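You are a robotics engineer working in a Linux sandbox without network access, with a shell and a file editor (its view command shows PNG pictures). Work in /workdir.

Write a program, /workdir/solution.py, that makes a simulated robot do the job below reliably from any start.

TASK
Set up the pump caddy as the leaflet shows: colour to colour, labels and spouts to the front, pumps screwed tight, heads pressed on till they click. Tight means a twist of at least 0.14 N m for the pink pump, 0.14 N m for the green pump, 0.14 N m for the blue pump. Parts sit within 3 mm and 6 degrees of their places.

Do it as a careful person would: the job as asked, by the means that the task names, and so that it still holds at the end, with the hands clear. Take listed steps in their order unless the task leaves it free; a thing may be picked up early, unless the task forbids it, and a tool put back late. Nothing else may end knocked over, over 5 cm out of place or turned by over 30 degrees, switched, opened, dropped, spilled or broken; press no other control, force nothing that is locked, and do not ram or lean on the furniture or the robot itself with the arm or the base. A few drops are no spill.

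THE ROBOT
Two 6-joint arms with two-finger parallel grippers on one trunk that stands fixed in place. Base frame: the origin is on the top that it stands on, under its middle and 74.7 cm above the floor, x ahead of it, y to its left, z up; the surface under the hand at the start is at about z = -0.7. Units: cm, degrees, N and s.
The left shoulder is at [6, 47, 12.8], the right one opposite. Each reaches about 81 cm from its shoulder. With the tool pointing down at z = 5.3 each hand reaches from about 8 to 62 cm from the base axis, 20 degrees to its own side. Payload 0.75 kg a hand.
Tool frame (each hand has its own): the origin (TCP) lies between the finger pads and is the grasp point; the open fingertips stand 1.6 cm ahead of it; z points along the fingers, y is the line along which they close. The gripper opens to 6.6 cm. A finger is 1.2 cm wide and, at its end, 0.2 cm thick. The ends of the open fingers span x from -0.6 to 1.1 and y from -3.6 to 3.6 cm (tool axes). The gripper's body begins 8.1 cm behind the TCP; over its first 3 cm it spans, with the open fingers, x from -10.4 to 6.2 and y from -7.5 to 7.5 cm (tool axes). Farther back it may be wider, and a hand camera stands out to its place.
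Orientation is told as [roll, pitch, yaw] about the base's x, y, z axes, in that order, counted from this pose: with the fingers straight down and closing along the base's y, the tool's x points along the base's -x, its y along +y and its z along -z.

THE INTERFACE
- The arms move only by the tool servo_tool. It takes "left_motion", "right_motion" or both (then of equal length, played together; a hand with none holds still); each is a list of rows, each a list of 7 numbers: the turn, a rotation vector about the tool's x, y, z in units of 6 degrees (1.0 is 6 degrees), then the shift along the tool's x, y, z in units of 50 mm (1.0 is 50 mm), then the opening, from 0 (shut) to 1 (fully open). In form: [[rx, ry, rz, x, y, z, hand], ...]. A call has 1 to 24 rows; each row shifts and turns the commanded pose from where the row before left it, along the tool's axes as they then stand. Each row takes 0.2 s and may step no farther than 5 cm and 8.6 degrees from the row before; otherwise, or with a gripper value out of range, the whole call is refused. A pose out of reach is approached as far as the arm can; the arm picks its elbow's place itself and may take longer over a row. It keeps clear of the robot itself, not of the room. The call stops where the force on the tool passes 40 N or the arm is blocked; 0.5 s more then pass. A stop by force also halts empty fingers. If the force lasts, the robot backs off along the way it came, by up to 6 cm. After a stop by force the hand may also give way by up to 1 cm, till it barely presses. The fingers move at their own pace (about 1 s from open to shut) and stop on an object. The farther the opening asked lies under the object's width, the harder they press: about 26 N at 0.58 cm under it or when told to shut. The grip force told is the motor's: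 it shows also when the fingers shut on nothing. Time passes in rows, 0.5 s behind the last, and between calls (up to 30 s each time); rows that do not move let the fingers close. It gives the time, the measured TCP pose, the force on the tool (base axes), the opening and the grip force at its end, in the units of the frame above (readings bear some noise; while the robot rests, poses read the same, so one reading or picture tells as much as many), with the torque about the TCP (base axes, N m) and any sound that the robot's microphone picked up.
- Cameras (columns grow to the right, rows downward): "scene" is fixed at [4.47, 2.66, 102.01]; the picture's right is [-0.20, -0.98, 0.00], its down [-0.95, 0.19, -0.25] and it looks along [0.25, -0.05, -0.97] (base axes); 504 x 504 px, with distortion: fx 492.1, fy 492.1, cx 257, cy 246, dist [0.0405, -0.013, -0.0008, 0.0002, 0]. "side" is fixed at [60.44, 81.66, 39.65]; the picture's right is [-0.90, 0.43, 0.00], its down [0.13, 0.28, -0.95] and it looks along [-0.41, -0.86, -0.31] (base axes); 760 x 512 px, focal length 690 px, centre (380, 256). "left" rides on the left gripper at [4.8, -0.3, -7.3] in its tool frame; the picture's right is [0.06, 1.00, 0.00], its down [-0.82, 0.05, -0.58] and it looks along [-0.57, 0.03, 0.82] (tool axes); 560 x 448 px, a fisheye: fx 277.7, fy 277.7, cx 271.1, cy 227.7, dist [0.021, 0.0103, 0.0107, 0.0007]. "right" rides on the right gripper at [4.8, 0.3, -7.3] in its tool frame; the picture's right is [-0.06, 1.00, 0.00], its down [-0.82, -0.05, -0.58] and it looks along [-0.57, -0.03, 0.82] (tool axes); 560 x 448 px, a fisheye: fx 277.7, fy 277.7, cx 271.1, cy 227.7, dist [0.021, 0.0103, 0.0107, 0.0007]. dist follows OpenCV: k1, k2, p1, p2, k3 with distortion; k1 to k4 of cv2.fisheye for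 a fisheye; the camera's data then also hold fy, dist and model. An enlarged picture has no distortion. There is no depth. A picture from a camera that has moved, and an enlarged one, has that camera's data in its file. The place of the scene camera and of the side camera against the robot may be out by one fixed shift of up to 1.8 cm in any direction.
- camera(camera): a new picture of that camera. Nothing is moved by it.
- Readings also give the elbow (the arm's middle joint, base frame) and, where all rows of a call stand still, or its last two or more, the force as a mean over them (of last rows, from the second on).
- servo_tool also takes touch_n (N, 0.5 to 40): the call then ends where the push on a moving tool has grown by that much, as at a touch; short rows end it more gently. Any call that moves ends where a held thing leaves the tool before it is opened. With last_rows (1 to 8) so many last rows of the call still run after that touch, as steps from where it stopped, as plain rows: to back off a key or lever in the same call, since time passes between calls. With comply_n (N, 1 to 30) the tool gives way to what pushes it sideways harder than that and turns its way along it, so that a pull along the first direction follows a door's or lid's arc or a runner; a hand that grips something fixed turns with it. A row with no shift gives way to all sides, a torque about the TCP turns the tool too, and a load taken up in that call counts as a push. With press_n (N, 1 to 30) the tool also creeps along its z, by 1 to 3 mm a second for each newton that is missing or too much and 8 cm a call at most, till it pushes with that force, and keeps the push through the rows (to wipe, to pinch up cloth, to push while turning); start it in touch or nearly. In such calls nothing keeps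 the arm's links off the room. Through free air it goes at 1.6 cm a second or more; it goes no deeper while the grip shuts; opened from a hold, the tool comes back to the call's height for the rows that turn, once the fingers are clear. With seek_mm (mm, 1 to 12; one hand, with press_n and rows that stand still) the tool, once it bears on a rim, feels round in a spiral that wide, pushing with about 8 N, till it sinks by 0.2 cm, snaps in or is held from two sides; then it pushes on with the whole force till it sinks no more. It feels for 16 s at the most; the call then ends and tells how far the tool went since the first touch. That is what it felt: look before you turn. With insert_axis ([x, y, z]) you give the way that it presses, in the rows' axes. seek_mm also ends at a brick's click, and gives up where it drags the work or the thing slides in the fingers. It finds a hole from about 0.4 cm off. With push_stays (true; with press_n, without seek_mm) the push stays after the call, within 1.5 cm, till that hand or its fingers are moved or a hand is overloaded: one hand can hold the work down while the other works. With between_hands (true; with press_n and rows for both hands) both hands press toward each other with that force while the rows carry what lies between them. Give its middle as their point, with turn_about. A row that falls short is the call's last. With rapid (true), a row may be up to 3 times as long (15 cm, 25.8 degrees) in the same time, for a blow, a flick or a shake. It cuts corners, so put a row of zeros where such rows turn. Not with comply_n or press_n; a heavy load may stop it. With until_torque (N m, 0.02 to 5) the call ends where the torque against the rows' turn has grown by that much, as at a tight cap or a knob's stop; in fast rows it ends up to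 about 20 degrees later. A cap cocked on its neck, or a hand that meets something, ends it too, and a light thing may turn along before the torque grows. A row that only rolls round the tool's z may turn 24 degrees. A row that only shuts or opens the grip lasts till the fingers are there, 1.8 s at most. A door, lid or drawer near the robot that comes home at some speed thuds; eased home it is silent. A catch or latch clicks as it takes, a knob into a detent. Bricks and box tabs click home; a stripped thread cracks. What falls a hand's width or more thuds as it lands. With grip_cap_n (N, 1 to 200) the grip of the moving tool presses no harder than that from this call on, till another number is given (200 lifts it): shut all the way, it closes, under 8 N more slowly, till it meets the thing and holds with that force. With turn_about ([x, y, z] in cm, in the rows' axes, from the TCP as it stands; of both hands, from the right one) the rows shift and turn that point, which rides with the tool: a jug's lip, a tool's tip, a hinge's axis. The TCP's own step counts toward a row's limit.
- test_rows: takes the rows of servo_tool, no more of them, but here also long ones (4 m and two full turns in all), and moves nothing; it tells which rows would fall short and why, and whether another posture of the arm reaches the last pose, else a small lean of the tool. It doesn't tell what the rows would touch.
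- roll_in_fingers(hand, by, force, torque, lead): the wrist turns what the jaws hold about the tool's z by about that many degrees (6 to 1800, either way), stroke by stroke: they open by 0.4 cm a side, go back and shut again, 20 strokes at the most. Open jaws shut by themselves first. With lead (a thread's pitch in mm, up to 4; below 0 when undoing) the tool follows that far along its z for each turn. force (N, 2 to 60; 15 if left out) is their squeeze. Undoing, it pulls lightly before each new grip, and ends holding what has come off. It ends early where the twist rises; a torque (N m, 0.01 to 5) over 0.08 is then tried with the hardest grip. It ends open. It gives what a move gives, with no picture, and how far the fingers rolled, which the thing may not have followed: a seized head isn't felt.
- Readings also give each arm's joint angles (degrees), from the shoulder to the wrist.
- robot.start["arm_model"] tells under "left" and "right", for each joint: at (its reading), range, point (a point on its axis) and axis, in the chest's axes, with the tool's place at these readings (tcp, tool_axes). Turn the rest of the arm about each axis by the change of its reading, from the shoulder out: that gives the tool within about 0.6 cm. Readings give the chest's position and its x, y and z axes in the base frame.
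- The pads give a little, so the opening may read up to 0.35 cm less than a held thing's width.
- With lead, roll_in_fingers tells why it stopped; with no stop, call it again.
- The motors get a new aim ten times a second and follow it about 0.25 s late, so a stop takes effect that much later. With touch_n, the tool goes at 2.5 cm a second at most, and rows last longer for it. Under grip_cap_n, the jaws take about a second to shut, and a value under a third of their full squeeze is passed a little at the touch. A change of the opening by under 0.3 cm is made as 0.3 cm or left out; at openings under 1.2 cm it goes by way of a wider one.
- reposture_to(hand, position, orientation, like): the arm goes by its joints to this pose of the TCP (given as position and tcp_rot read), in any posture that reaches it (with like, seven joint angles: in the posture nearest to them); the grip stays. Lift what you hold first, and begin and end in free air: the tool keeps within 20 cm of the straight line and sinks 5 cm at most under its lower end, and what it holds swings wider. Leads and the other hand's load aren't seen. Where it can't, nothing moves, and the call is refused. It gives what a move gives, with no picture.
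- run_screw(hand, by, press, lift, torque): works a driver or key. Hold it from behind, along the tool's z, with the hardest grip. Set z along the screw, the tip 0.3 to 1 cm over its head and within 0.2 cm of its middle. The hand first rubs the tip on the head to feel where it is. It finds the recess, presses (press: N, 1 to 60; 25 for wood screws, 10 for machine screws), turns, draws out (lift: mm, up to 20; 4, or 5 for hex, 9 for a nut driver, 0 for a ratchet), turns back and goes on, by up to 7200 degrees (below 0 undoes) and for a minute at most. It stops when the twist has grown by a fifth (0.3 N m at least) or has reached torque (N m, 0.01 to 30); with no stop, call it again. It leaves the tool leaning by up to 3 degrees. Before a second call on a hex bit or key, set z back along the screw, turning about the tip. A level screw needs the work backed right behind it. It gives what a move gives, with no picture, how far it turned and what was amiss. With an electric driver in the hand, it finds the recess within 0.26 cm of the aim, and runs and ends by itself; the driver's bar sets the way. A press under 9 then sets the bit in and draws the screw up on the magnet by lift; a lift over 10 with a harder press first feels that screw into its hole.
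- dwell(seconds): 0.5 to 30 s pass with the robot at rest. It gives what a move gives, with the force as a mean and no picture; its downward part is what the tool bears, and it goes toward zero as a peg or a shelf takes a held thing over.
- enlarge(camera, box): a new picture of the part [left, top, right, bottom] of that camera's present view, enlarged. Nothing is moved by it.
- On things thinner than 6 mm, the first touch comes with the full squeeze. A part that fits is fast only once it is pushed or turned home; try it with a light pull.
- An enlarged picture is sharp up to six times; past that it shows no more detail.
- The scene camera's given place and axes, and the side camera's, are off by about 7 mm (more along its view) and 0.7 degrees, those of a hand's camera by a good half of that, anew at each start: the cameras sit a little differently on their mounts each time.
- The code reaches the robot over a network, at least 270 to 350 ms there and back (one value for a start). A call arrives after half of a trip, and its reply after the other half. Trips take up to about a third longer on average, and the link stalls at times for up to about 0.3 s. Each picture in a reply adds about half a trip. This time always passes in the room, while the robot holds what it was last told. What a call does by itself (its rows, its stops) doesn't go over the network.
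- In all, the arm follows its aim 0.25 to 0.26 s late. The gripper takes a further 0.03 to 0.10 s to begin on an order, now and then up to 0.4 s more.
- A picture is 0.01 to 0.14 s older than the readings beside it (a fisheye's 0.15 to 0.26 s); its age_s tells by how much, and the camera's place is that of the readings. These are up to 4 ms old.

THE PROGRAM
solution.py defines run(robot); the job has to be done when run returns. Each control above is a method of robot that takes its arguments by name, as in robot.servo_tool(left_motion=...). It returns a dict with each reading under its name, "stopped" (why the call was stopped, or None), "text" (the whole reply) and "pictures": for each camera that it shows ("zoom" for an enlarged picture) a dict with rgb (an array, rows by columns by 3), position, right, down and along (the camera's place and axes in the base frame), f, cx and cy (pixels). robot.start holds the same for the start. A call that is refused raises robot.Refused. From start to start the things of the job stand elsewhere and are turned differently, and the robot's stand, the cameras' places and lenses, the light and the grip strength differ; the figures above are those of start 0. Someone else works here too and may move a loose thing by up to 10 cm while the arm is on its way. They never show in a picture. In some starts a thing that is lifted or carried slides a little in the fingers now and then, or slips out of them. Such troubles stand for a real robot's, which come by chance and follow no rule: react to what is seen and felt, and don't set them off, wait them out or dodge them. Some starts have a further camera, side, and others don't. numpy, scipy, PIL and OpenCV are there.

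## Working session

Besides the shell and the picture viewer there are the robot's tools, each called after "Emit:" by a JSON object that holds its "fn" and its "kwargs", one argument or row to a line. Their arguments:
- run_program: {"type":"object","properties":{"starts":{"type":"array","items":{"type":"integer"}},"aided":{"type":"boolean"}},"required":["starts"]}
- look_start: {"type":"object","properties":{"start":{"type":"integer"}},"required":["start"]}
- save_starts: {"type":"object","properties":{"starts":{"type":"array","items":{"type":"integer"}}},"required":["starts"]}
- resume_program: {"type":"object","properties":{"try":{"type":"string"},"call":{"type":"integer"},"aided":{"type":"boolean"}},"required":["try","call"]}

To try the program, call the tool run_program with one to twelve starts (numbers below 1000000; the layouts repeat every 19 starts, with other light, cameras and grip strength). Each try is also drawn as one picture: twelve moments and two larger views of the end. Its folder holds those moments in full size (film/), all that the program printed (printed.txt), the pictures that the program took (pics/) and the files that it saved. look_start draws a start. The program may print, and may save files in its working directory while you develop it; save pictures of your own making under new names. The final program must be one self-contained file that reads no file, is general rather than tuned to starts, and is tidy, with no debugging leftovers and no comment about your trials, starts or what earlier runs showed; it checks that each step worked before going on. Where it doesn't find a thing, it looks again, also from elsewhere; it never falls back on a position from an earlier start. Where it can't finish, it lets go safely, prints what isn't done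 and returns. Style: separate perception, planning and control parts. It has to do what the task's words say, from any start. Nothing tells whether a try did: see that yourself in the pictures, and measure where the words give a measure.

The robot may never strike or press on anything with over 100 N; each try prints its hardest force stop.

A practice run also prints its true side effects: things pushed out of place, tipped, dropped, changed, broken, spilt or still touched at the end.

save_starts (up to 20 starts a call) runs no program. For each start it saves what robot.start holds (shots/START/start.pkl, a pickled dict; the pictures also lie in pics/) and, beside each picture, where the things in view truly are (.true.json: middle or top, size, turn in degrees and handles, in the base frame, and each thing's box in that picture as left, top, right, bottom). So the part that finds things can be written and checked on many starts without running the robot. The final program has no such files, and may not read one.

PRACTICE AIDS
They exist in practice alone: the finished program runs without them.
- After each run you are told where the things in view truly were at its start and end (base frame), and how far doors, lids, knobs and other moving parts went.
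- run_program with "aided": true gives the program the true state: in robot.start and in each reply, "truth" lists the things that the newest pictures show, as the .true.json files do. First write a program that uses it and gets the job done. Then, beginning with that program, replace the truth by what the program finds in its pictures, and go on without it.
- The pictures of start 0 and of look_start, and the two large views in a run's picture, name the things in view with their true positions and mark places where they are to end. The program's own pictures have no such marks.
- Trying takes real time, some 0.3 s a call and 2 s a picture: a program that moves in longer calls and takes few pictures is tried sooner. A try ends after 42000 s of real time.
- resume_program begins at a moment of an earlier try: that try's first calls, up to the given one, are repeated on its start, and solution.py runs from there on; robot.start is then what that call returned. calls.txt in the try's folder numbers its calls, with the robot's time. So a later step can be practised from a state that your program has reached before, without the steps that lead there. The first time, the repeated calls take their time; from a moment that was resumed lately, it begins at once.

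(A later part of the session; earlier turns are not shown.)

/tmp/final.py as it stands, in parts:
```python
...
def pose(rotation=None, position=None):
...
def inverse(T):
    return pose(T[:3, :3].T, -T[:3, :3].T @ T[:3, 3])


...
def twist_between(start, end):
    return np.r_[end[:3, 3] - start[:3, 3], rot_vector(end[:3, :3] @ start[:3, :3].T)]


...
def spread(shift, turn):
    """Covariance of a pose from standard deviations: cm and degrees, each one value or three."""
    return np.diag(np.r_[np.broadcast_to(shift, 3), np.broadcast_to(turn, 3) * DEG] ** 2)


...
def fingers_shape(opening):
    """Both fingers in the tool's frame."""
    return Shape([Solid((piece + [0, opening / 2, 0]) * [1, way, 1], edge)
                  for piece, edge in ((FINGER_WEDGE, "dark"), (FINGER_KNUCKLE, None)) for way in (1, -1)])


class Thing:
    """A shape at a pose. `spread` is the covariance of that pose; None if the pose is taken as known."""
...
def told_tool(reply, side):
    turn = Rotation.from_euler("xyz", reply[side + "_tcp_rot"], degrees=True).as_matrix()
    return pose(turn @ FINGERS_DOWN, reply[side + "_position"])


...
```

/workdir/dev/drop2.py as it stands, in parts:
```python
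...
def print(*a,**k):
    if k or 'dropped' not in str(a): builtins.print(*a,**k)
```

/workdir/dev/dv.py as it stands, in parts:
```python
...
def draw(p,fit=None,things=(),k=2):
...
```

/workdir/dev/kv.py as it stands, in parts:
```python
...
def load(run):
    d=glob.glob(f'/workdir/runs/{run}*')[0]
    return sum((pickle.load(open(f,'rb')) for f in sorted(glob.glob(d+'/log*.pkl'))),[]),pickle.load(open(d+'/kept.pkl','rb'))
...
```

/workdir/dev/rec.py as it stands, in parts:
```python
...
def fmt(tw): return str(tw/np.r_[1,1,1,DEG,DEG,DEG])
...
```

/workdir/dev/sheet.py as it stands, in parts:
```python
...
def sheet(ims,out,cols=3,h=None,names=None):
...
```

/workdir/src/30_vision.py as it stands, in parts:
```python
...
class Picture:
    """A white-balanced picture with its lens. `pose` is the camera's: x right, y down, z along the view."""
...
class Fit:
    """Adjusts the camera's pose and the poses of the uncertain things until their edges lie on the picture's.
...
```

```bash
cd /workdir/dev && cat rec.py dv.py; python3 - <<'E'
from kv import *
L,K=load('027_start413')
print(len(L),[ (e['call'],e['things'][0][0]) for e in K if 'trough' in e['things'][0][0]][::3])
print([(i,l[0]) for i,l in enumerate(L) if l[0]=='camera'][-20:])
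E
sed -n 1,100p ../src/40_sight.py
```

```text
import pickle,traceback
class Rec:
    def __init__(s,robot): s.r=robot; s.start=robot.start; s.Refused=robot.Refused; s.log=[('start',{},dict(robot.start))]; s.truth={}; s.note(robot.start); s.t=0; globals()['REC']=s
    def note(s,o):
        for t in o.get('truth') or []: s.truth[t['name']]=t
        s.t=o.get('time_s',getattr(s,'__dict__').get('t',0))
    def __getattr__(s,n):
        def f(**k):
            try: o=getattr(s.r,n)(**k)
            except s.Refused as e: log('REFUSED',n,str(e)[:200]); raise
            s.log.append((n,k,dict(o))); s.note(o)
            if o.get('heard'): log('HEARD',o['heard'])
            return o
        return f
    def save(s):
        chunk,size,k=[],0,0
        for e in s.log+[None]:
            if e is None or size>30e6: pickle.dump(chunk,open('log%02d.pkl'%k,'wb')); chunk,size,k=[],0,k+1
            if e is not None: chunk.append(e); size+=sum(p['rgb'].nbytes for p in (e[2].get('pictures') or {}).values())+6000
        pickle.dump(KEPT,open('kept.pkl','wb'))
np.set_printoptions(precision=2,suppress=True,linewidth=190,floatmode='fixed',sign=' ')
def rpy2R(rpy): return Rotation.from_euler('xyz',rpy,degrees=True).as_matrix()@FINGERS_DOWN
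def fmt(tw): return str(tw/np.r_[1,1,1,DEG,DEG,DEG])
KEPT=[]; REC=None; LOGFILE=open('log.txt','w')
def log(*a):
    print('[%d %.0f]'%(len(REC.log)-1,REC.t) if REC else '',*a,file=LOGFILE,flush=True)
def truth_of(part):
    n={'pink bottle':'pink shampoo bottle','green bottle':'green conditioner bottle','blue bottle':'blue body wash bottle','trough':'drip trough'}.get(part.name) or part.name.replace('head','pump head')
    t=REC.truth.get(n); return t and (t['centre'],t['yaw'],t['tilt'])
def keep_picture(p,fit):
    marks=[]
    for thing,points,normals,targets,sure,trust in fit.matches:
        marks.append(np.c_[p.project(apply(thing.pose,points)),fit.misses(thing,points,normals,targets),sure])
    KEPT.append(dict(call=len(REC.log)-1 if REC else 0,told=p.told,pose=p.pose,white=p.white,marks=np.vstack(marks) if marks else np.zeros((0,4)),things=[(t.name,t.pose,t.seen) for t in fit.things],
        priors=[(n,pr,c) for (n,_,c),pr in zip(fit.free,fit.priors)]))
_run=run
def run(robot):
    rb=Rec(robot)
    try: _run(rb)
    except Exception: log(traceback.format_exc()); print(traceback.format_exc()[-600:])
    finally: log('END'); rb.save()
import glob,pickle,sys,json,time
for _p in sorted(glob.glob('/workdir/src/*.py')): exec(compile(open(_p).read(),_p,'exec'))
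from sheet import sheet
np.set_printoptions(precision=2,suppress=True,linewidth=190,floatmode='fixed',sign=' ')
def rpy2R(rpy): return Rotation.from_euler('xyz',rpy,degrees=True).as_matrix()@FINGERS_DOWN
def read_pose(o,h): return pose(rpy2R(o[h+'_tcp_rot']),o[h+'_position'])
def bgr(p): return np.ascontiguousarray((np.clip(p.rgb*0.9,0,1)*255).astype(np.uint8)[...,::-1])
def draw(p,fit=None,things=(),k=2):
    im=cv2.resize(bgr(p),None,fx=k,fy=k,interpolation=cv2.INTER_CUBIC)
    def dot(u,c): cv2.circle(im,(int((u[0]+.5)*k*16-8),int((u[1]+.5)*k*16-8)),18,c,-1,cv2.LINE_AA,4)
    if fit:
        for thing,points,normals,targets,sure,trust in fit.matches:
            px=p.project(apply(thing.pose,points)); m=fit.misses(thing,points,normals,targets)
            for u,mm,s in zip(px,m,sure): dot(u,(0,255,0) if abs(mm)<1.3 and s>.25 else (0,0,255) if s>.25 else (255,0,255))
    for t in things:
        eye=apply(inverse(t.pose),p.pose[:3,3])
        for line in [s.outline(eye) for s in t.shape.solids]+[m.points for m in t.shape.marks]:
            line=np.vstack([np.linspace(a,b,6) for a,b in zip(line,np.roll(line,-1,0))])
            px=np.clip(p.project(apply(t.pose,line)),-3000,3000); cv2.polylines(im,[((px+.5)*k*16-8).astype(np.int32)],True,(0,255,255),1,cv2.LINE_AA,4)
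    return im
def truth_pose(c,yaw,h): return level_pose(c[0],c[1],c[2]-h,yaw*DEG)
def fmt(tw): return str(tw/np.r_[1,1,1,DEG,DEG,DEG])
VERBOSE=[False]
def log(*a):
    if VERBOSE[0]: print(*a)
def keep_picture(*a): pass
180 [(17, 'trough'), (63, 'trough'), (66, 'trough'), (66, 'trough'), (66, 'trough'), (66, 'trough'), (66, 'trough'), (66, 'trough'), (84, 'trough'), (84, 'trough'), (84, 'trough'), (84, 'trough'), (84, 'trough'), (84, 'trough'), (88, 'trough'), (102, 'trough'), (102, 'trough'), (102, 'trough'), (102, 'trough'), (102, 'trough'), (104, 'trough'), (122, 'trough'), (127, 'trough'), (139, 'trough'), (155, 'trough'), (168, 'trough')]
[(86, 'camera'), (88, 'camera'), (97, 'camera'), (102, 'camera'), (104, 'camera'), (106, 'camera'), (110, 'camera'), (119, 'camera'), (125, 'camera'), (127, 'camera'), (129, 'camera'), (137, 'camera'), (139, 'camera'), (149, 'camera'), (151, 'camera'), (155, 'camera'), (162, 'camera'), (168, 'camera'), (170, 'camera'), (172, 'camera')]


# ======================================================================================
# Perception: the scene camera
# ======================================================================================

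def resting_spread(part, place, shift, turn_deg):
    """The covariance of a part's pose as it rests on something."""
    tilt = 0.3 if tilt_of(place) < 25 * DEG else 2.0
    return carried(spread([shift, shift, 0.15], [tilt, tilt, turn_deg]), apply(place, part.middle), place[:3, 3])


def loose_spread(part, place, shift, turn_deg):
    """The covariance of the pose of a part that may lie in any way."""
    return carried(spread(shift, turn_deg), apply(place, part.middle), place[:3, 3])


def fit_part(picture, part, place, doubts, others, least_points=12):
    """Fits a part near a pose with ever wider covariances; a wider one has to give clearly more support."""
    best, best_worth = None, -math.inf
    for handicap, doubt in zip(itertools.count(0, 0.08), doubts):
        if best_worth > 0.93 - handicap:
            break
        things = [part.at(place, doubt)] + [other.at(seen=False) for other in others if other.name != part.name]
        fit = Fit(picture, things, spacing=4.0)
        support = fit.support[part.name] if fit.count[part.name] > least_points else 0.0
        log("measure", part.name, "sup %.2f n %d" % (support, fit.count[part.name]), fmt(twist_between(place, fit.poses[part.name])), "at", fit.poses[part.name][:3, 3])
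        found = fit.poses[part.name]
        if not part.turn_told_by(fit.met[part.name]):
            found = found @ pose(rot(Z * yaw_of(inverse(found) @ place)))
        if support - handicap > best_worth:
            best, best_worth = Match(support, found), support - handicap
            kept = fit  # DEV
    keep_picture(picture, kept)
    return best


def side_colours(picture, bottle, things):
    """For each side of a bottle, from the front round to the right: +1 a label, -1 plain, 0 not seen."""
    eye, verdicts = picture.pose[:3, 3], np.zeros(4)
    patch = np.array([[x, -BOTTLE_WIDTH / 2, LABEL_HEIGHT + z]
                      for x in np.linspace(-1.2, 1.2, 5) for z in np.linspace(-1.4, 1.4, 6)])
    for k in range(4):
        side = bottle.pose @ pose(rot(Z * k * math.pi / 2))
        points = apply(side, patch)
        pixels = picture.project(points)
        shown = picture.shows(pixels) & (unit(eye - points) @ -side[:3, 1] > 0.3)
        if shown.any():
            shown[shown] = ~hidden(eye, points[shown], things)
        if shown.sum() >= 8 and np.sqrt(np.linalg.eigvalsh(np.cov(pixels[shown].T))[0]) > 1.5:
            coloured = picture.sample(picture.mask(bottle.colour), pixels[shown]).mean()
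            log(bottle.name, "side", k, "coloured %.2f facing %.2f" % (coloured, unit(eye - points[0]) @ -side[:3, 1]))
            verdicts[k] = 1 if coloured < 0.35 else -1 if coloured > 0.8 else 0
    return verdicts


class SceneCamera:
    """Finds the caddy and the parts from above."""

    def __init__(self, robot):
        self.robot = robot
        self.world, self.picture = None, None
        self.first_picture, self.first_bare = None, None  # the first survey, and where no part lay in it
        self.placing = np.eye(4)  # from the camera's told pose to its true pose in the world

    def shoot(self):
        self.picture = Picture(self.robot.camera(camera="scene")["pictures"]["scene"])
        self.picture.pose = self.placing @ self.picture.told
        return self.picture

    def enlarge(self, points, border):
        """An enlarged picture of these points, with the same white as the whole one."""
        whole = self.picture
        pixels = whole.project(points)
        half = np.ptp(pixels, axis=0).max() / 2 + border * whole.f[0] / whole.pose[2, 3]
        half = np.clip(half, whole.size.min() / 12, whole.size.min() / 2 - 1)
        middle = np.clip((pixels.min(0) + pixels.max(0)) / 2, half, whole.size - 1 - half)
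        box = [int(round(value)) for value in (*(middle - half), *(middle + half))]
        data = self.robot.enlarge(camera="scene", box=box)["pictures"]["zoom"]
        same = whole.rgb[box[1]:box[3], box[0]:box[2]].mean((0, 1))
        picture = Picture(data, data["rgb"].mean((0, 1)) / same)
        picture.pose = self.placing @ picture.told
        return picture

    def find_caddy(self):
        """Sets up the world about the caddy. Gives None if no caddy shows."""
        self.placing = np.eye(4)
        whole = self.shoot()
        for closer in (False, True):
            self.placing, whole.pose = np.eye(4), whole.told
            view = self.enlarge(box_corners((15, 45), (-25, 25), (0,)), 3) if closer else whole
            for place, order in caddy_guesses(view, np.zeros(3))[:3]:
                caddy = Thing("caddy", caddy_shape(order), np.eye(4))
                self.placing = inverse(place)
                whole.pose = self.placing @ whole.told
                near = self.enlarge(caddy.shape.vertices, 3)
                doubt = (carried(spread([0.3, 0.3, 2.0], [0.7, 0.7, 2.0]), np.zeros(3), near.pose[:3, 3]))
                fit = Fit(near, [caddy], doubt)
                log("caddy", fit.support["caddy"])
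                if fit.support["caddy"] > 0.55:
```

```bash
cd /workdir/dev; python3 kv.py 027_start413 2 700 0 66,86,88,106
```

```text
(no output)
```

View /workdir/v/a.png

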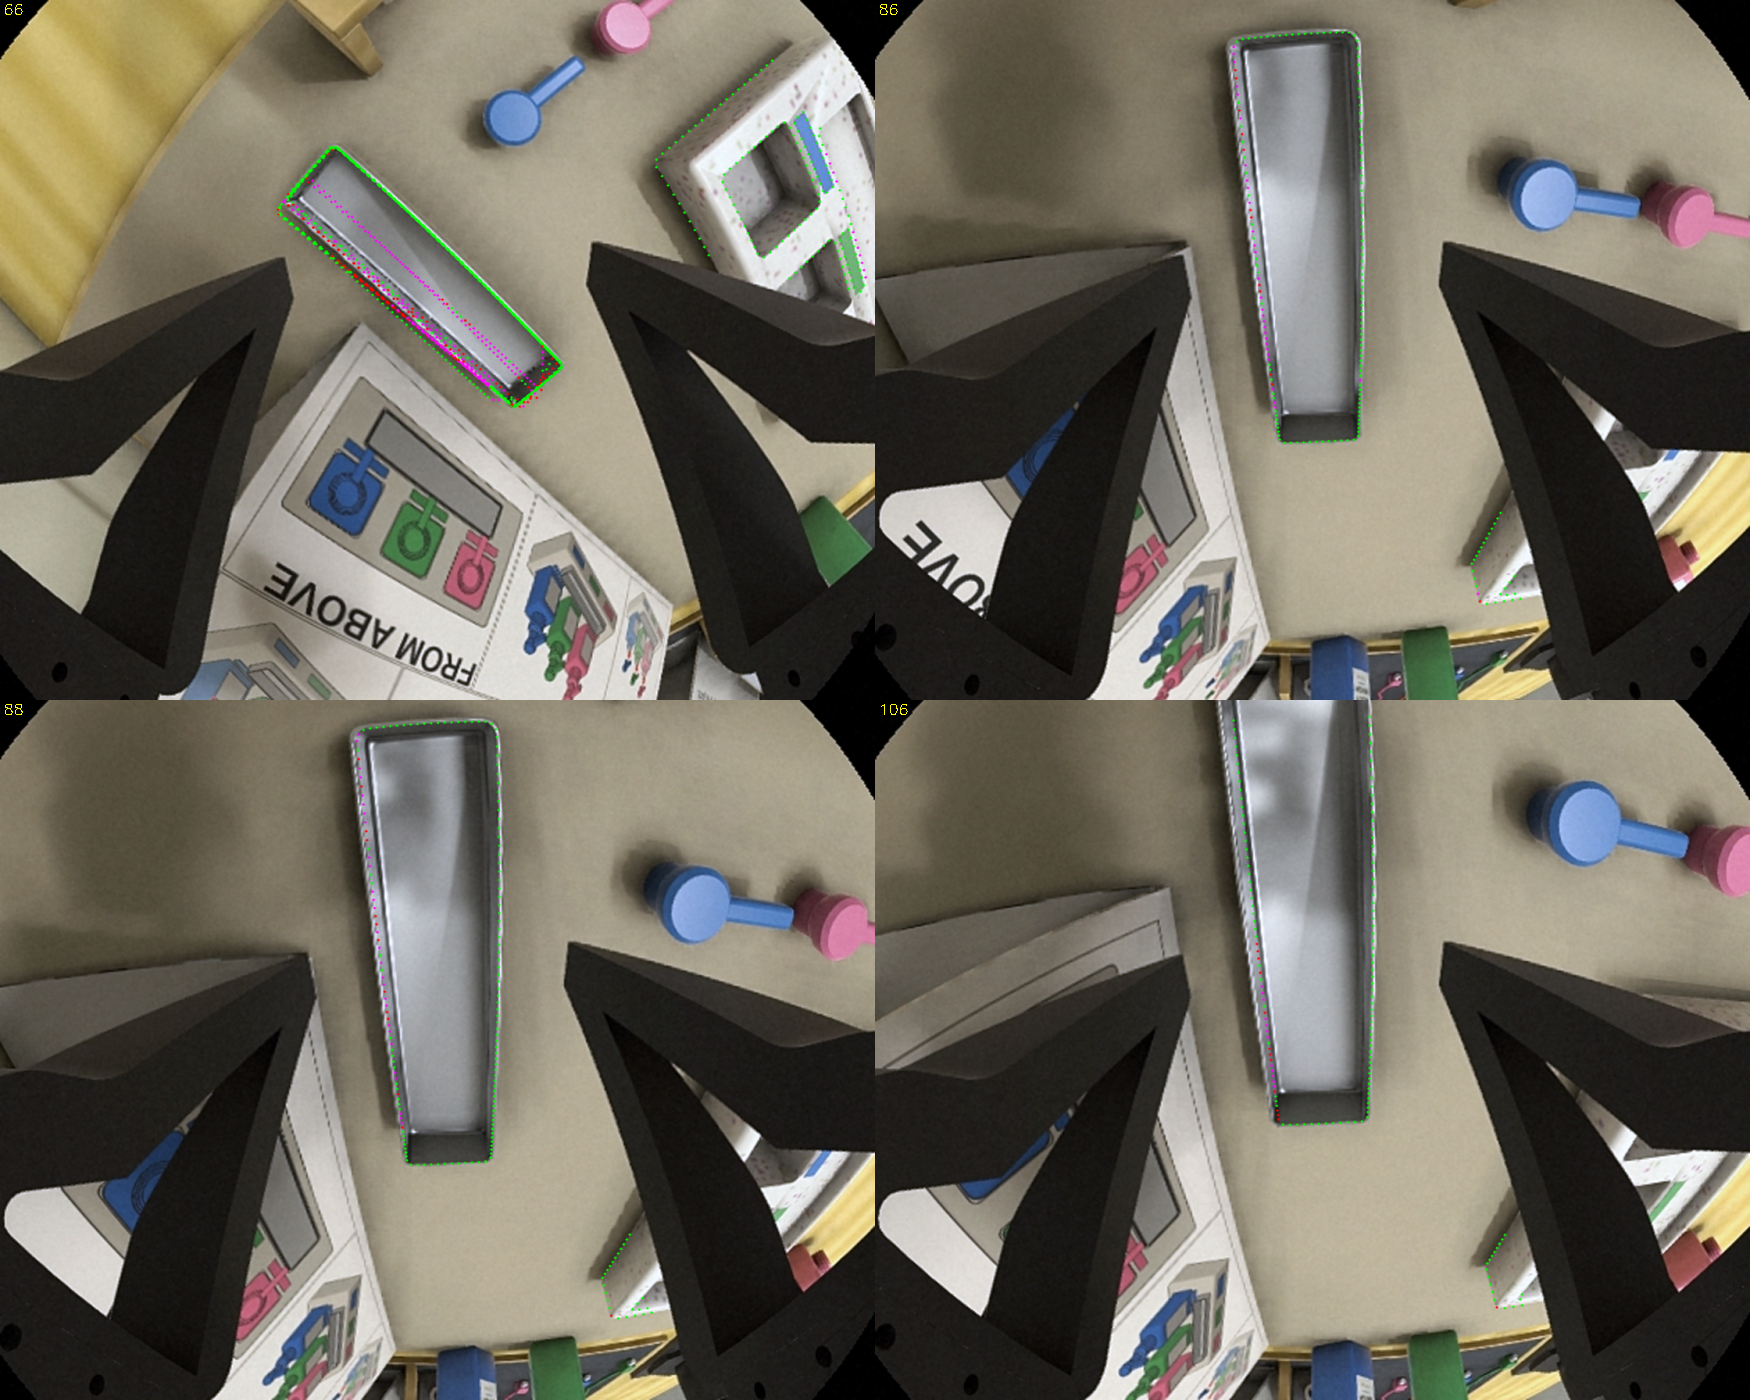

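```bash
cd /workdir && grep -E "mount|calib" runs/027_start413/log.txt | cut -c1-220; echo; grep -h "mount" runs/02[467]_start*/log.txt | cut -c1-100 | awk 'NR%3==0' | head -30; grep -c "did not close on the trough" runs/0[12]*/log.txt | grep -v ":0"; grep -c "did not close on the trough" runs/025*/printed.txt | grep -v ":0"
```

```text
[19 24] mount sup 0.91 [-0.30 -0.19 -0.04  0.32  0.24 -0.58]
[31 57] calib [-0.46 -0.00 -0.13  0.86 -2.13 -3.51  0.00  0.08  0.02  0.01 -0.07 -0.00] [-2.66 -1.70  0.78  0.00  0.00  0.02] [-0.31 -0.18 -0.04  0.00  0.01 -0.01]
[35 69] mount sup 0.69 [-0.66 -0.11 -0.24  0.08 -0.11  0.38]
[47 99] calib [ 0.54 -0.01 -1.45 -2.95  0.41 -0.30  0.00  0.44 -0.06 -0.66 -0.35  0.00] [-0.05  0.12 -1.17  0.00  0.00  0.01] [-0.75 -0.15 -0.09  0.01 -0.01  0.01]

[306 570] stopped stopped in row 21 (left hand): the torque grew by the amount asked; the commanded 
[19 28] mount sup 0.96 [ 0.24 -0.26 -1.23 -0.20  0.13  0.05]
[346 684] stopped stopped in row 18 (right hand): the torque grew by the amount asked; the commanded
[35 70] mount sup 0.94 [-0.32  0.10 -0.69  0.03 -0.35 -0.05]
[499 934] stopped stopped in row 19 (right hand): the torque grew by the amount asked; the commanded
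[257 498] stopped stopped in row 19 (left hand): the torque grew by the amount asked; the commanded 
[19 27] mount sup 0.97 [ 0.04 -0.13 -0.31 -0.17 -0.05  0.07]
[391 742] stopped stopped in row 20 (left hand): the torque grew by the amount asked; the commanded 
[41 78] mount sup 0.91 [-0.60 -0.01 -0.29  0.11  0.10 -0.12]
[510 933] stopped stopped in row 20 (right hand): the torque grew by the amount asked; the commanded
[245 483] stopped stopped in row 20 (right hand): the torque grew by the amount asked; the commanded
[19 26] mount sup 0.95 [ 0.34  0.05 -1.19 -0.09 -0.10 -0.03]
[385 695] stopped stopped in row 20 (right hand): the torque grew by the amount asked; the commanded
[40 81] mount sup 0.98 [ 0.15  0.32 -0.39  0.06 -0.02 -0.08]
[462 878] stopped stopped in row 19 (right hand): the torque grew by the amount asked; the commanded
[286 522] stopped stopped in row 19 (left hand): the torque grew by the amount asked; the commanded 
[19 25] mount sup 0.98 [ 0.02 -0.12 -1.13 -0.03  0.08  0.24]
[407 763] stopped stopped in row 21 (left hand): the torque grew by the amount asked; the commanded 
[35 64] mount sup 0.91 [-0.25  0.11 -0.44  0.10  0.15 -0.04]
[457 829] stopped stopped in row 19 (right hand): the torque grew by the amount asked; the commanded
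[250 483] stopped stopped in row 21 (left hand): the torque grew by the amount asked; the commanded 
[19 26] mount sup 0.96 [ 0.50 -0.02 -0.67 -0.27 -0.00  0.12]
[462 915] stopped stopped in row 21 (right hand): the torque grew by the amount asked; the commanded
[34 68] mount sup 0.52 [-0.59 -0.06 -0.36 -0.14  0.00  0.31]
[520 970] stopped stopped in row 18 (right hand): the torque grew by the amount asked; the commanded
[280 529] stopped stopped in row 23 (right hand): the torque grew by the amount asked; the commanded
[25 28] mount sup 0.97 [ 0.18 -0.49 -0.48 -0.05 -0.06 -0.13]
[363 672] stopped stopped in row 18 (right hand): the torque grew by the amount asked; the commanded
[35 69] mount sup 0.89 [-0.08  0.30  0.40  0.05 -0.03 -0.01]
[467 839] stopped stopped in row 18 (right hand): the torque grew by the amount asked; the commanded
runs/015_start0/log.txt:9
runs/021_start108/log.txt:9
runs/021_start112/log.txt:9
runs/021_start95/log.txt:5
runs/021_start96/log.txt:9
runs/027_start413/log.txt:5
```

```bash
cd /workdir && cat src/60_control.py
```

```text
# ======================================================================================
# Control
# ======================================================================================

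class Friction:
    """Each joint stops short of its aim: by its sag, and by a dead band against the way that it was moving.

    Both have a fixed share and one that grows with the joint's load. They are tracked as the arm moves.
    """

    TYPICAL = [[0, 0.17, 0, 0], [0, 0.45, -0.16, 0.08], [0, 0.3, -0.09, 0.04],
               [0, 0.12, -0.5, 0.4], [0, 0.18, 0, 0.3], [0, 0.17, 0, 0]]
    DOUBT = [[0.15, 0.08, 0, 0], [0.3, 0.2, 0.03, 0.03], [0.3, 0.2, 0.03, 0.03],
             [0.1, 0.08, 0.3, 0.3], [0.12, 0.1, 0.3, 0.3], [0.15, 0.08, 0, 0]]
    DRIFT = np.array([[0.12, 0.03], [0.25, 0.15], [0.25, 0.12], [0.1, 0.04], [0.15, 0.05], [0.15, 0.03]])

    def __init__(self):
        self.state = np.array(self.TYPICAL, float)
        self.covariance = np.array([np.diag(doubt) ** 2 for doubt in self.DOUBT])

    @staticmethod
    def terms(ways, torques):
        return np.c_[np.ones(6), ways, torques, ways * abs(torques)]

    def lead(self, ways, torques):
        return (self.terms(ways, torques) * self.state).sum(1)

    def learn(self, ways, torques, lags, travel):
        self.covariance[:, [0, 1], [0, 1]] += (self.DRIFT * np.clip(travel / 25, 0.3, 1.0)) ** 2
        for joint in np.flatnonzero(ways):
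            h, P = self.terms(ways, torques)[joint], self.covariance[joint]
            gain = P @ h / (h @ P @ h + 0.12 ** 2)
            self.state[joint] += gain * np.clip(lags[joint] - h @ self.state[joint], -1.2, 1.2)
            self.covariance[joint] = P - np.outer(gain, h @ P)
        self.state[:, [1, 3]] = np.maximum(self.state[:, [1, 3]], [0.03, 0.0])


def told_tool(reply, side):
    turn = Rotation.from_euler("xyz", reply[side + "_tcp_rot"], degrees=True).as_matrix()
    return pose(turn @ FINGERS_DOWN, reply[side + "_position"])


class Arm:
    """One arm with its hand. Poses are the tool's true ones, in the world."""

    ROW_SHIFT, ROW_TURN, ROW_ROLL, ROWS = 4.8, 8.3 * DEG, 23.0, 24
    COARSENESS = [1.5, 4.0, 2.0, 0.7, 0.7, 0.3]  # how loath each joint is to be used for a small correction
    STIFFNESS = np.array([0.75, 4.6, 4.0, 0.18, 0.65, 0.18])  # N m for each degree that a joint is held back
    MOST_GIVE = 6.0  # degrees by which a joint may be held back in pressing
    CALLS_PER_RESET = 14
    STRETCHED = 24.0  # the elbow's reading below which the arm is all but straight

    def __init__(self, robot, side):
        self.robot, self.side = robot, side
        self.kinematics = Kinematics(robot.start, side)
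        self.told_mount = inverse(told_tool(robot.start, side)) @ Picture(robot.start["pictures"][side]).told
        self.calibration = Calibration(self.kinematics, np.eye(4), self.told_mount)
        self.friction = Friction()
        self.aim = told_tool(robot.start, side)  # where the motors are told to put the tool, in the base frame
        self.aim_age = math.inf  # rows add to the aim, so it is known less well with each call
        self.opening = FULL_OPENING
        self.correction = np.eye(4)  # from the calibrated pose to the one that the last picture showed
        self.held, self.hold, self.grip = None, None, None  # the part in the fingers, its pose in the tool's frame
        self.clicked = False  # whether a click has been heard since the fingers last moved
        self.read(robot.start)

    def read(self, reply):
        q = np.array(reply[self.side + "_joint angles"])[Kinematics.JOINTS]
        self.q = self.kinematics.refine(q, told_tool(reply, self.side))
        self.width = reply[self.side + "_width"]
        self.twist = reply[self.side + "_wrist_torque"][2]  # against screwing down
        self.clicked |= bool(re.search("snap|click", str(reply.get("heard"))))
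        self.reply = reply  # DEV
        return reply.get("stopped")

    def tool_at(self, q):
        return self.correction @ self.calibration.tool(q)

    @property
    def tool(self):
        return self.tool_at(self.q)

    @property
    def load(self):
        """The pose of the held part."""
        return self.tool @ self.hold

    @property
    def grips_load(self):
        return abs(self.width + 0.15 - self.grip.width) < 0.5

    @property
    def shoulder(self):
        return apply(self.calibration.base, self.kinematics.shoulder)

    @property
    def rolled(self):
        """How far the wrist stands turned in the way that screws down, in degrees."""
        return self.q @ self.kinematics.roll

    def solve(self, target):
        return self.calibration.solve(inverse(self.correction) @ target)

    def rates(self, q, point):
        """The twist at a point of the tool's frame for each degree of each joint."""
        tool, axes = self.tool_at(q), np.kron(np.eye(2), self.calibration.base[:3, :3])
        return carrying(tool[:3, 3], apply(tool, point)) @ axes @ self.kinematics.jacobian(q)[1]

    def torques(self, q):
        return self.kinematics.torques(q, self.held.mass if self.held else 0.0)

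    def lead(self, q, ways):
        return self.friction.lead(ways, self.torques(q))

    # ---- commands to the robot

    def forget_aim(self):
        self.aim_age = math.inf

    def reposture(self, q):
        """Sets the motors' aim anew, to a posture nearby; to be done in free air."""
        aim = self.kinematics.forward(q + self.lead(q, np.zeros(6)))
        turn = Rotation.from_matrix(aim[:3, :3] @ FINGERS_DOWN).as_euler("xyz", degrees=True)
        with contextlib.suppress(self.robot.Refused):
            self.read(self.robot.reposture_to(hand=self.side, position=aim[:3, 3].tolist(), orientation=turn.tolist(),
                                              like=np.insert(q, 2, 0.0).tolist()))
            self.aim, self.aim_age = aim, 0

    def play(self, moves, **options):
        """Plays moves of the tool in its own axes, one a row. Tells why it stopped, if it did."""
        for first in range(0, len(moves), self.ROWS):
            batch = moves[first:first + self.ROWS]
            rows = [np.r_[rot_vector(T[:3, :3]) / (6 * DEG), T[:3, 3] / 5, self.opening / FULL_OPENING].tolist()
                    for T in batch]
            try:
                stopped = self.read(self.robot.servo_tool(**{self.side + "_motion": rows}, **options))
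            except self.robot.Refused as refusal:
                raise Trouble(f"a move of the {self.side} arm was refused: {refusal}") from None
            self.aim, self.aim_age = rigid(functools.reduce(np.matmul, batch, self.aim)), self.aim_age + 1
            if stopped:
                log("stopped", stopped[:150])
                self.aim, self.aim_age = self.kinematics.forward(self.q), math.inf
                return stopped
        return None

    def send(self, aims):
        """Plays aims of the tool in the base frame, one a row where they are near enough."""
        steps = [self.aim]
        for end in aims:
            last = steps[-1]
            twist = twist_between(last, end)
            count = math.ceil(max(np.linalg.norm(twist[:3]) / self.ROW_SHIFT,
                                  np.linalg.norm(twist[3:]) / self.ROW_TURN, 1e-6))
            steps += [nudged(last, twist * (k + 1) / count) for k in range(count)]
        return self.play([inverse(a) @ b for a, b in zip(steps, steps[1:])])

    def roll(self, degrees, pace=ROW_ROLL, **options):
        """Turns the last joint alone, by `pace` degrees a row at most."""
        count = math.ceil(max(abs(degrees), 1e-6) / pace)
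        return self.play([pose(rot(Z * degrees * DEG / count))] * count, **options)

    def set_opening(self, opening):
        self.opening, self.clicked = opening, False
        self.play([np.eye(4)])

    # ---- moves

    def follow(self, path, free=True):
        """Leads the joints along a path, one posture a row, each ahead by what its friction takes."""
        aims, ways, turned_at, start = [], np.zeros(6), self.q.copy(), self.q
        for q in path:
            moved = q - turned_at
            ways = np.where(abs(moved) > 0.06, np.sign(moved), ways)
            turned_at = np.where((abs(moved) > 0.06) | (moved * ways > 0), q, turned_at)
            aims.append(q + self.lead(q, ways))
        stopped = self.send([self.kinematics.forward(q) for q in aims + aims[-1:] * 2])
        if free and not stopped:
            self.friction.learn(ways, self.torques(self.q), aims[-1] - self.q, abs(self.q - start).max())
        return stopped

    def travel(self, route):
        """Moves the joints evenly from posture to posture, easing off at each."""
        if self.q[2] < self.STRETCHED < route[0][2]:  # led by rows, a straight elbow might fold the wrong way
            step = route[0] - self.q
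            self.reposture(self.q + step * min(1.0, (self.STRETCHED + 10 - self.q[2]) / step[2]))
        elif self.aim_age > self.CALLS_PER_RESET:
            self.reposture(self.q)
        path, last, pace = [], self.q, 0.7 if self.held else 0.95
        for q in route:
            shift, turn = stride(self, last, q)
            rows = max(shift / self.ROW_SHIFT, turn / self.ROW_TURN) / pace
            speeds = np.minimum(np.minimum(np.arange(1, rows + 3), np.arange(1, rows + 3)[::-1]), 2.5)
            path += [last + (q - last) * share for share in np.cumsum(speeds) / speeds.sum()]
            last = q
        stopped = self.follow(path)
        if stopped:
            raise Trouble(f"the {self.side} arm was stopped on its way: {stopped}")

    def straight(self, target, step):
        """Postures that lead the tool straight to the target, `step` apart."""
        start = self.tool
        twist = twist_between(start, target)
        count = math.ceil(max(np.linalg.norm(twist[:3]), 15 * np.linalg.norm(twist[3:]), 1e-6) / step)
        path = [self.solve(nudged(start, twist * (k + 1) / count)) for k in range(count)]
        if any(q is None or np.any(q < self.kinematics.limits[:, 0]) or np.any(q > self.kinematics.limits[:, 1])
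               for q in path) or abs(np.diff([self.q] + path, axis=0)).max() > 25:
            raise Trouble(f"the {self.side} arm cannot reach there")
        return path

    def move(self, target, step=1.2):
        stopped = self.follow(self.straight(target, step))
        if stopped:
            raise Trouble(f"the {self.side} hand was stopped: {stopped}")

    def push(self, target, step=0.5):
        """Moves straight towards a target that the tool may not get to. Gives by how much it fell short."""
        way = unit(target[:3, 3] - self.tool[:3, 3])
        self.follow(self.straight(target, step), free=False)
        log("push left", fmt(twist_between(self.tool, target)), "F", self.reply[self.side + "_contact_force"], "w", self.width)
        return way @ (target[:3, 3] - self.tool[:3, 3])

    def press(self, target, force, point):
        """Bears straight down with a force (N) at a point of the tool's frame, keeping the tool over the target."""
        q = self.straight(shifted(target, Z * (self.tool[2, 3] - target[2, 3])), 5.0)[-1]
        give = -force * self.rates(q, point)[2] / (100 * DEG) / self.STIFFNESS
        give /= max(1.0, abs(give).max() / self.MOST_GIVE)
        aim = self.kinematics.forward(q + give + self.lead(q, np.clip((q + give - self.q) / 0.1, -1, 1)))
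        stopped = self.send([blend(self.aim, aim, share) for share in (0.4, 0.7, 1.0, 1.0)])
        log("press %.0f left" % force, fmt(twist_between(self.tool, target)), "F", self.reply[self.side + "_contact_force"], "give", give, self.reply.get("heard", ""))
        return stopped

    def relax(self):
        """Takes the push off whatever the hand touches."""
        self.follow([self.q], free=False)

    def settle(self, target, point=(0, 0, 0), shift=0.06, turn=0.7 * DEG, tries=5):
        """Corrects the last small error as it shows at a point of the tool's frame, best with the finest joints."""
        allowed = np.r_[shift, shift, 0.22, np.broadcast_to(turn, 3)]
        for n in range(tries + 1):
            tool = self.tool
            miss = carrying(tool[:3, 3], apply(tool, point)) @ twist_between(tool, target) / allowed
            if abs(miss).max() < 1 or n == tries:
                break
            J = self.rates(self.q, point) / allowed[:, None]
            self.follow([self.q + np.linalg.solve(J.T @ J + np.diag(self.COARSENESS) ** 2, J.T @ miss)])
        log("settled", n, fmt(miss * allowed))
```

```bash
cd /workdir && grep -H "mount sup" runs/0[12]*_start*/log.txt | awk '{print $5, $1}' | sort | head -24 | sed 's/runs.//; s/.log.txt//' | tr '\n' ';'; echo; grep -h "mount sup" runs/0[12]*_start*/log.txt | wc -l; cat src/35_calib.py
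cat > dev/t41.py <<'E'
from kv import *
run=sys.argv[1]; side=sys.argv[2]
L,K=load(run)
told=inverse(told_tool(L[0][2],side))@Picture(L[0][2]['pictures'][side]).told
calls=[i for i,l in enumerate(L) if l[0]=='camera' and l[1]['camera']==side][:6]
ims=[]
for c in calls:
    p=Picture(L[c][2]['pictures'][side])
    w=[l[2][side+'_width'] for l in L[:c+1] if side+'_width' in l[2]][-1]
    out=[]
    for dz in (0,-0.8,0.8):
        p.pose=told@pose(position=Z*dz)
        fit=Fit(p,[Thing("fingers",fingers_shape(round(w,2)),np.eye(4))],spread(0.3,0.35))
        out.append("%.2f %s"%(fit.support['fingers'],fmt(twist_between(told,p.pose))))
        if dz==0: ims.append(draw(p,fit))
    print(c,w,*out)
sheet(ims[:4],'/workdir/v/a.png',2,600,[str(c) for c in calls[:4]])
E
cd dev; python3 t41.py 027_start413 right
```

```text
0.51 022_start204:[19;0.52 026_start385:[34;0.68 017_start52:[19;0.69 027_start413:[35;0.86 017_start53:[22;0.86 024_start227:[20;0.86 026_start393:[41;0.87 021_start113:[36;0.87 026_start392:[23;0.88 021_start108:[22;0.88 026_start398:[19;0.89 015_start0:[34;0.89 015_start4:[35;0.89 016_start0:[34;0.89 016_start4:[35;0.89 017_start42:[34;0.89 017_start44:[36;0.89 017_start47:[19;0.89 022_start191:[33;0.89 022_start199:[35;0.89 022_start207:[38;0.89 022_start208:[35;0.89 023_start192:[19;0.89 023_start207:[40;
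193


# ======================================================================================
# Perception: where a hand truly is
# ======================================================================================

class Calibration:
    """Maps an arm's joint readings to its tool's true pose, learnt from what its camera sees.

    The unknowns are the joints' offsets, their sag under the arm's weight, the place of the robot's
    base in the world and the place of the camera on the hand.
    """

    OFFSETS, SAG, BASE, MOUNT = slice(0, 6), slice(6, 12), slice(12, 18), slice(18, 24)
    LEFT_OVER = spread(0.05, 0.15)  # what this model does not explain, at the tool
    PRIOR = np.r_[[1.5, 1.5, 1.5, 3, 3, 3], [0.01, 0.4, 0.5, 0.8, 0.8, 0.01],
                  [2.5, 2.5, 1.0], np.array([0.1, 0.1, 1.5]) * DEG, [0.3] * 3, [0.35 * DEG] * 3]

    def __init__(self, kinematics, base, mount):
        self.kinematics, self.first_base, self.first_mount = kinematics, base, mount
        self.values, self.covariance = np.zeros(24), np.diag(self.PRIOR ** 2)
        self.base, self.mount = base, mount
        self.sightings, self.mount_sightings = [], []

    def levers(self, q):
        """How far the hand's weight hangs out from each joint's axis, in half metres."""
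        T, points, axes = self.kinematics.chain(q)
        return np.cross(axes, apply(T, [0, 0, -12]) - points)[:, 2] / -50

    def errors(self, q):
        return self.values[self.OFFSETS] + self.values[self.SAG] * self.levers(q)

    def tool(self, q):
        return self.base @ self.kinematics.forward(q + self.errors(q))

    def solve(self, target):
        """Joint readings that put the tool at the target; None if it is too far."""
        target = inverse(self.base) @ target
        true = self.kinematics.solve(target)
        if true is None:
            return None
        T, J = self.kinematics.jacobian(true)
        true = true + np.linalg.solve(J.T @ J + 1e-7 * np.eye(6), J.T @ twist_between(T, target))
        return true - self.errors(true - self.values[self.OFFSETS])

    def camera(self, q):
        """The camera's pose, its twist for each unknown, and the covariance of what is left over."""
        T, joints = self.kinematics.jacobian(q + self.errors(q))
        tool = self.base @ T
        camera = tool @ self.mount
        from_tool, from_base = (carrying(origin[:3, 3], camera[:3, 3]) for origin in (tool, self.base))
        joints = from_tool @ np.kron(np.eye(2), self.base[:3, :3]) @ joints
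        J = np.hstack([joints, joints * self.levers(q), from_base, np.kron(np.eye(2), tool[:3, :3])])
        return camera, J, from_tool @ self.LEFT_OVER @ from_tool.T

    def camera_spread(self, q):
        _, J, left_over = self.camera(q)
        return J @ self.covariance @ J.T + 2 * left_over

    def add_sighting(self, q, camera, covariance):
        self.sightings = self.sightings[-59:] + [(q, camera, covariance)]
        self.refit()

    def add_mount_sighting(self, mount, covariance):
        self.mount_sightings.append((mount, covariance))
        self.refit()

    def refit(self):
        for _ in range(3):
            weight = np.diag(self.PRIOR ** -2.0)
            pull = -weight @ self.values
            terms = [(np.eye(24)[self.MOUNT], twist_between(self.mount, mount), covariance)
                     for mount, covariance in self.mount_sightings]
            for q, seen, covariance in self.sightings:
                camera, J, left_over = self.camera(q)
                terms.append((J, twist_between(camera, seen), covariance + left_over))
            for J, miss, covariance in terms:
                surprise = miss @ np.linalg.solve(covariance + J @ self.covariance @ J.T, miss)
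                w = np.linalg.inv(covariance) / max(1.0, surprise / 20)
                weight, pull = weight + J.T @ w @ J, pull + J.T @ w @ miss
            self.values = self.values + np.linalg.solve(weight, pull)
            self.base = nudged(self.first_base, self.values[self.BASE])
            self.mount = nudged(self.first_mount, self.values[self.MOUNT])
        self.covariance = np.linalg.inv(weight)
35 6.6 0.69 [-0.66 -0.11 -0.24  0.08 -0.11  0.38] 0.33 [ 0.10  0.30 -0.54 -0.00 -0.05 -0.05] 0.91 [-0.84 -0.33  0.44  0.25 -0.30 -0.10]
37 6.6 0.90 [-0.84 -0.33  0.43  0.25 -0.29 -0.10] 0.37 [ 0.08  0.31 -0.75 -0.05 -0.06 -0.01] 0.89 [-0.84 -0.33  0.44  0.24 -0.29 -0.10]
40 6.6 0.90 [-0.84 -0.33  0.43  0.25 -0.28 -0.11] 0.30 [ 0.20  0.36 -0.63 -0.04 -0.01 -0.11] 0.90 [-0.84 -0.33  0.44  0.25 -0.28 -0.11]
42 6.6 0.69 [-0.67 -0.13 -0.20  0.04 -0.13  0.33] 0.31 [ 0.20  0.36 -0.70 -0.04 -0.05 -0.07] 0.86 [-0.84 -0.33  0.44  0.25 -0.29 -0.10]
44 6.6 0.38 [-0.48 -0.07 -0.11  0.08 -0.09 -0.04] 0.34 [-0.05  0.21 -0.58  0.02 -0.05 -0.11] 0.87 [-0.84 -0.32  0.44  0.27 -0.28 -0.09]
47 6.6 0.38 [-0.40 -0.03 -0.18  0.10 -0.14 -0.14] 0.28 [ 0.07  0.28 -0.63 -0.01 -0.06 -0.12] 0.88 [-0.84 -0.32  0.43  0.26 -0.29 -0.09]
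```

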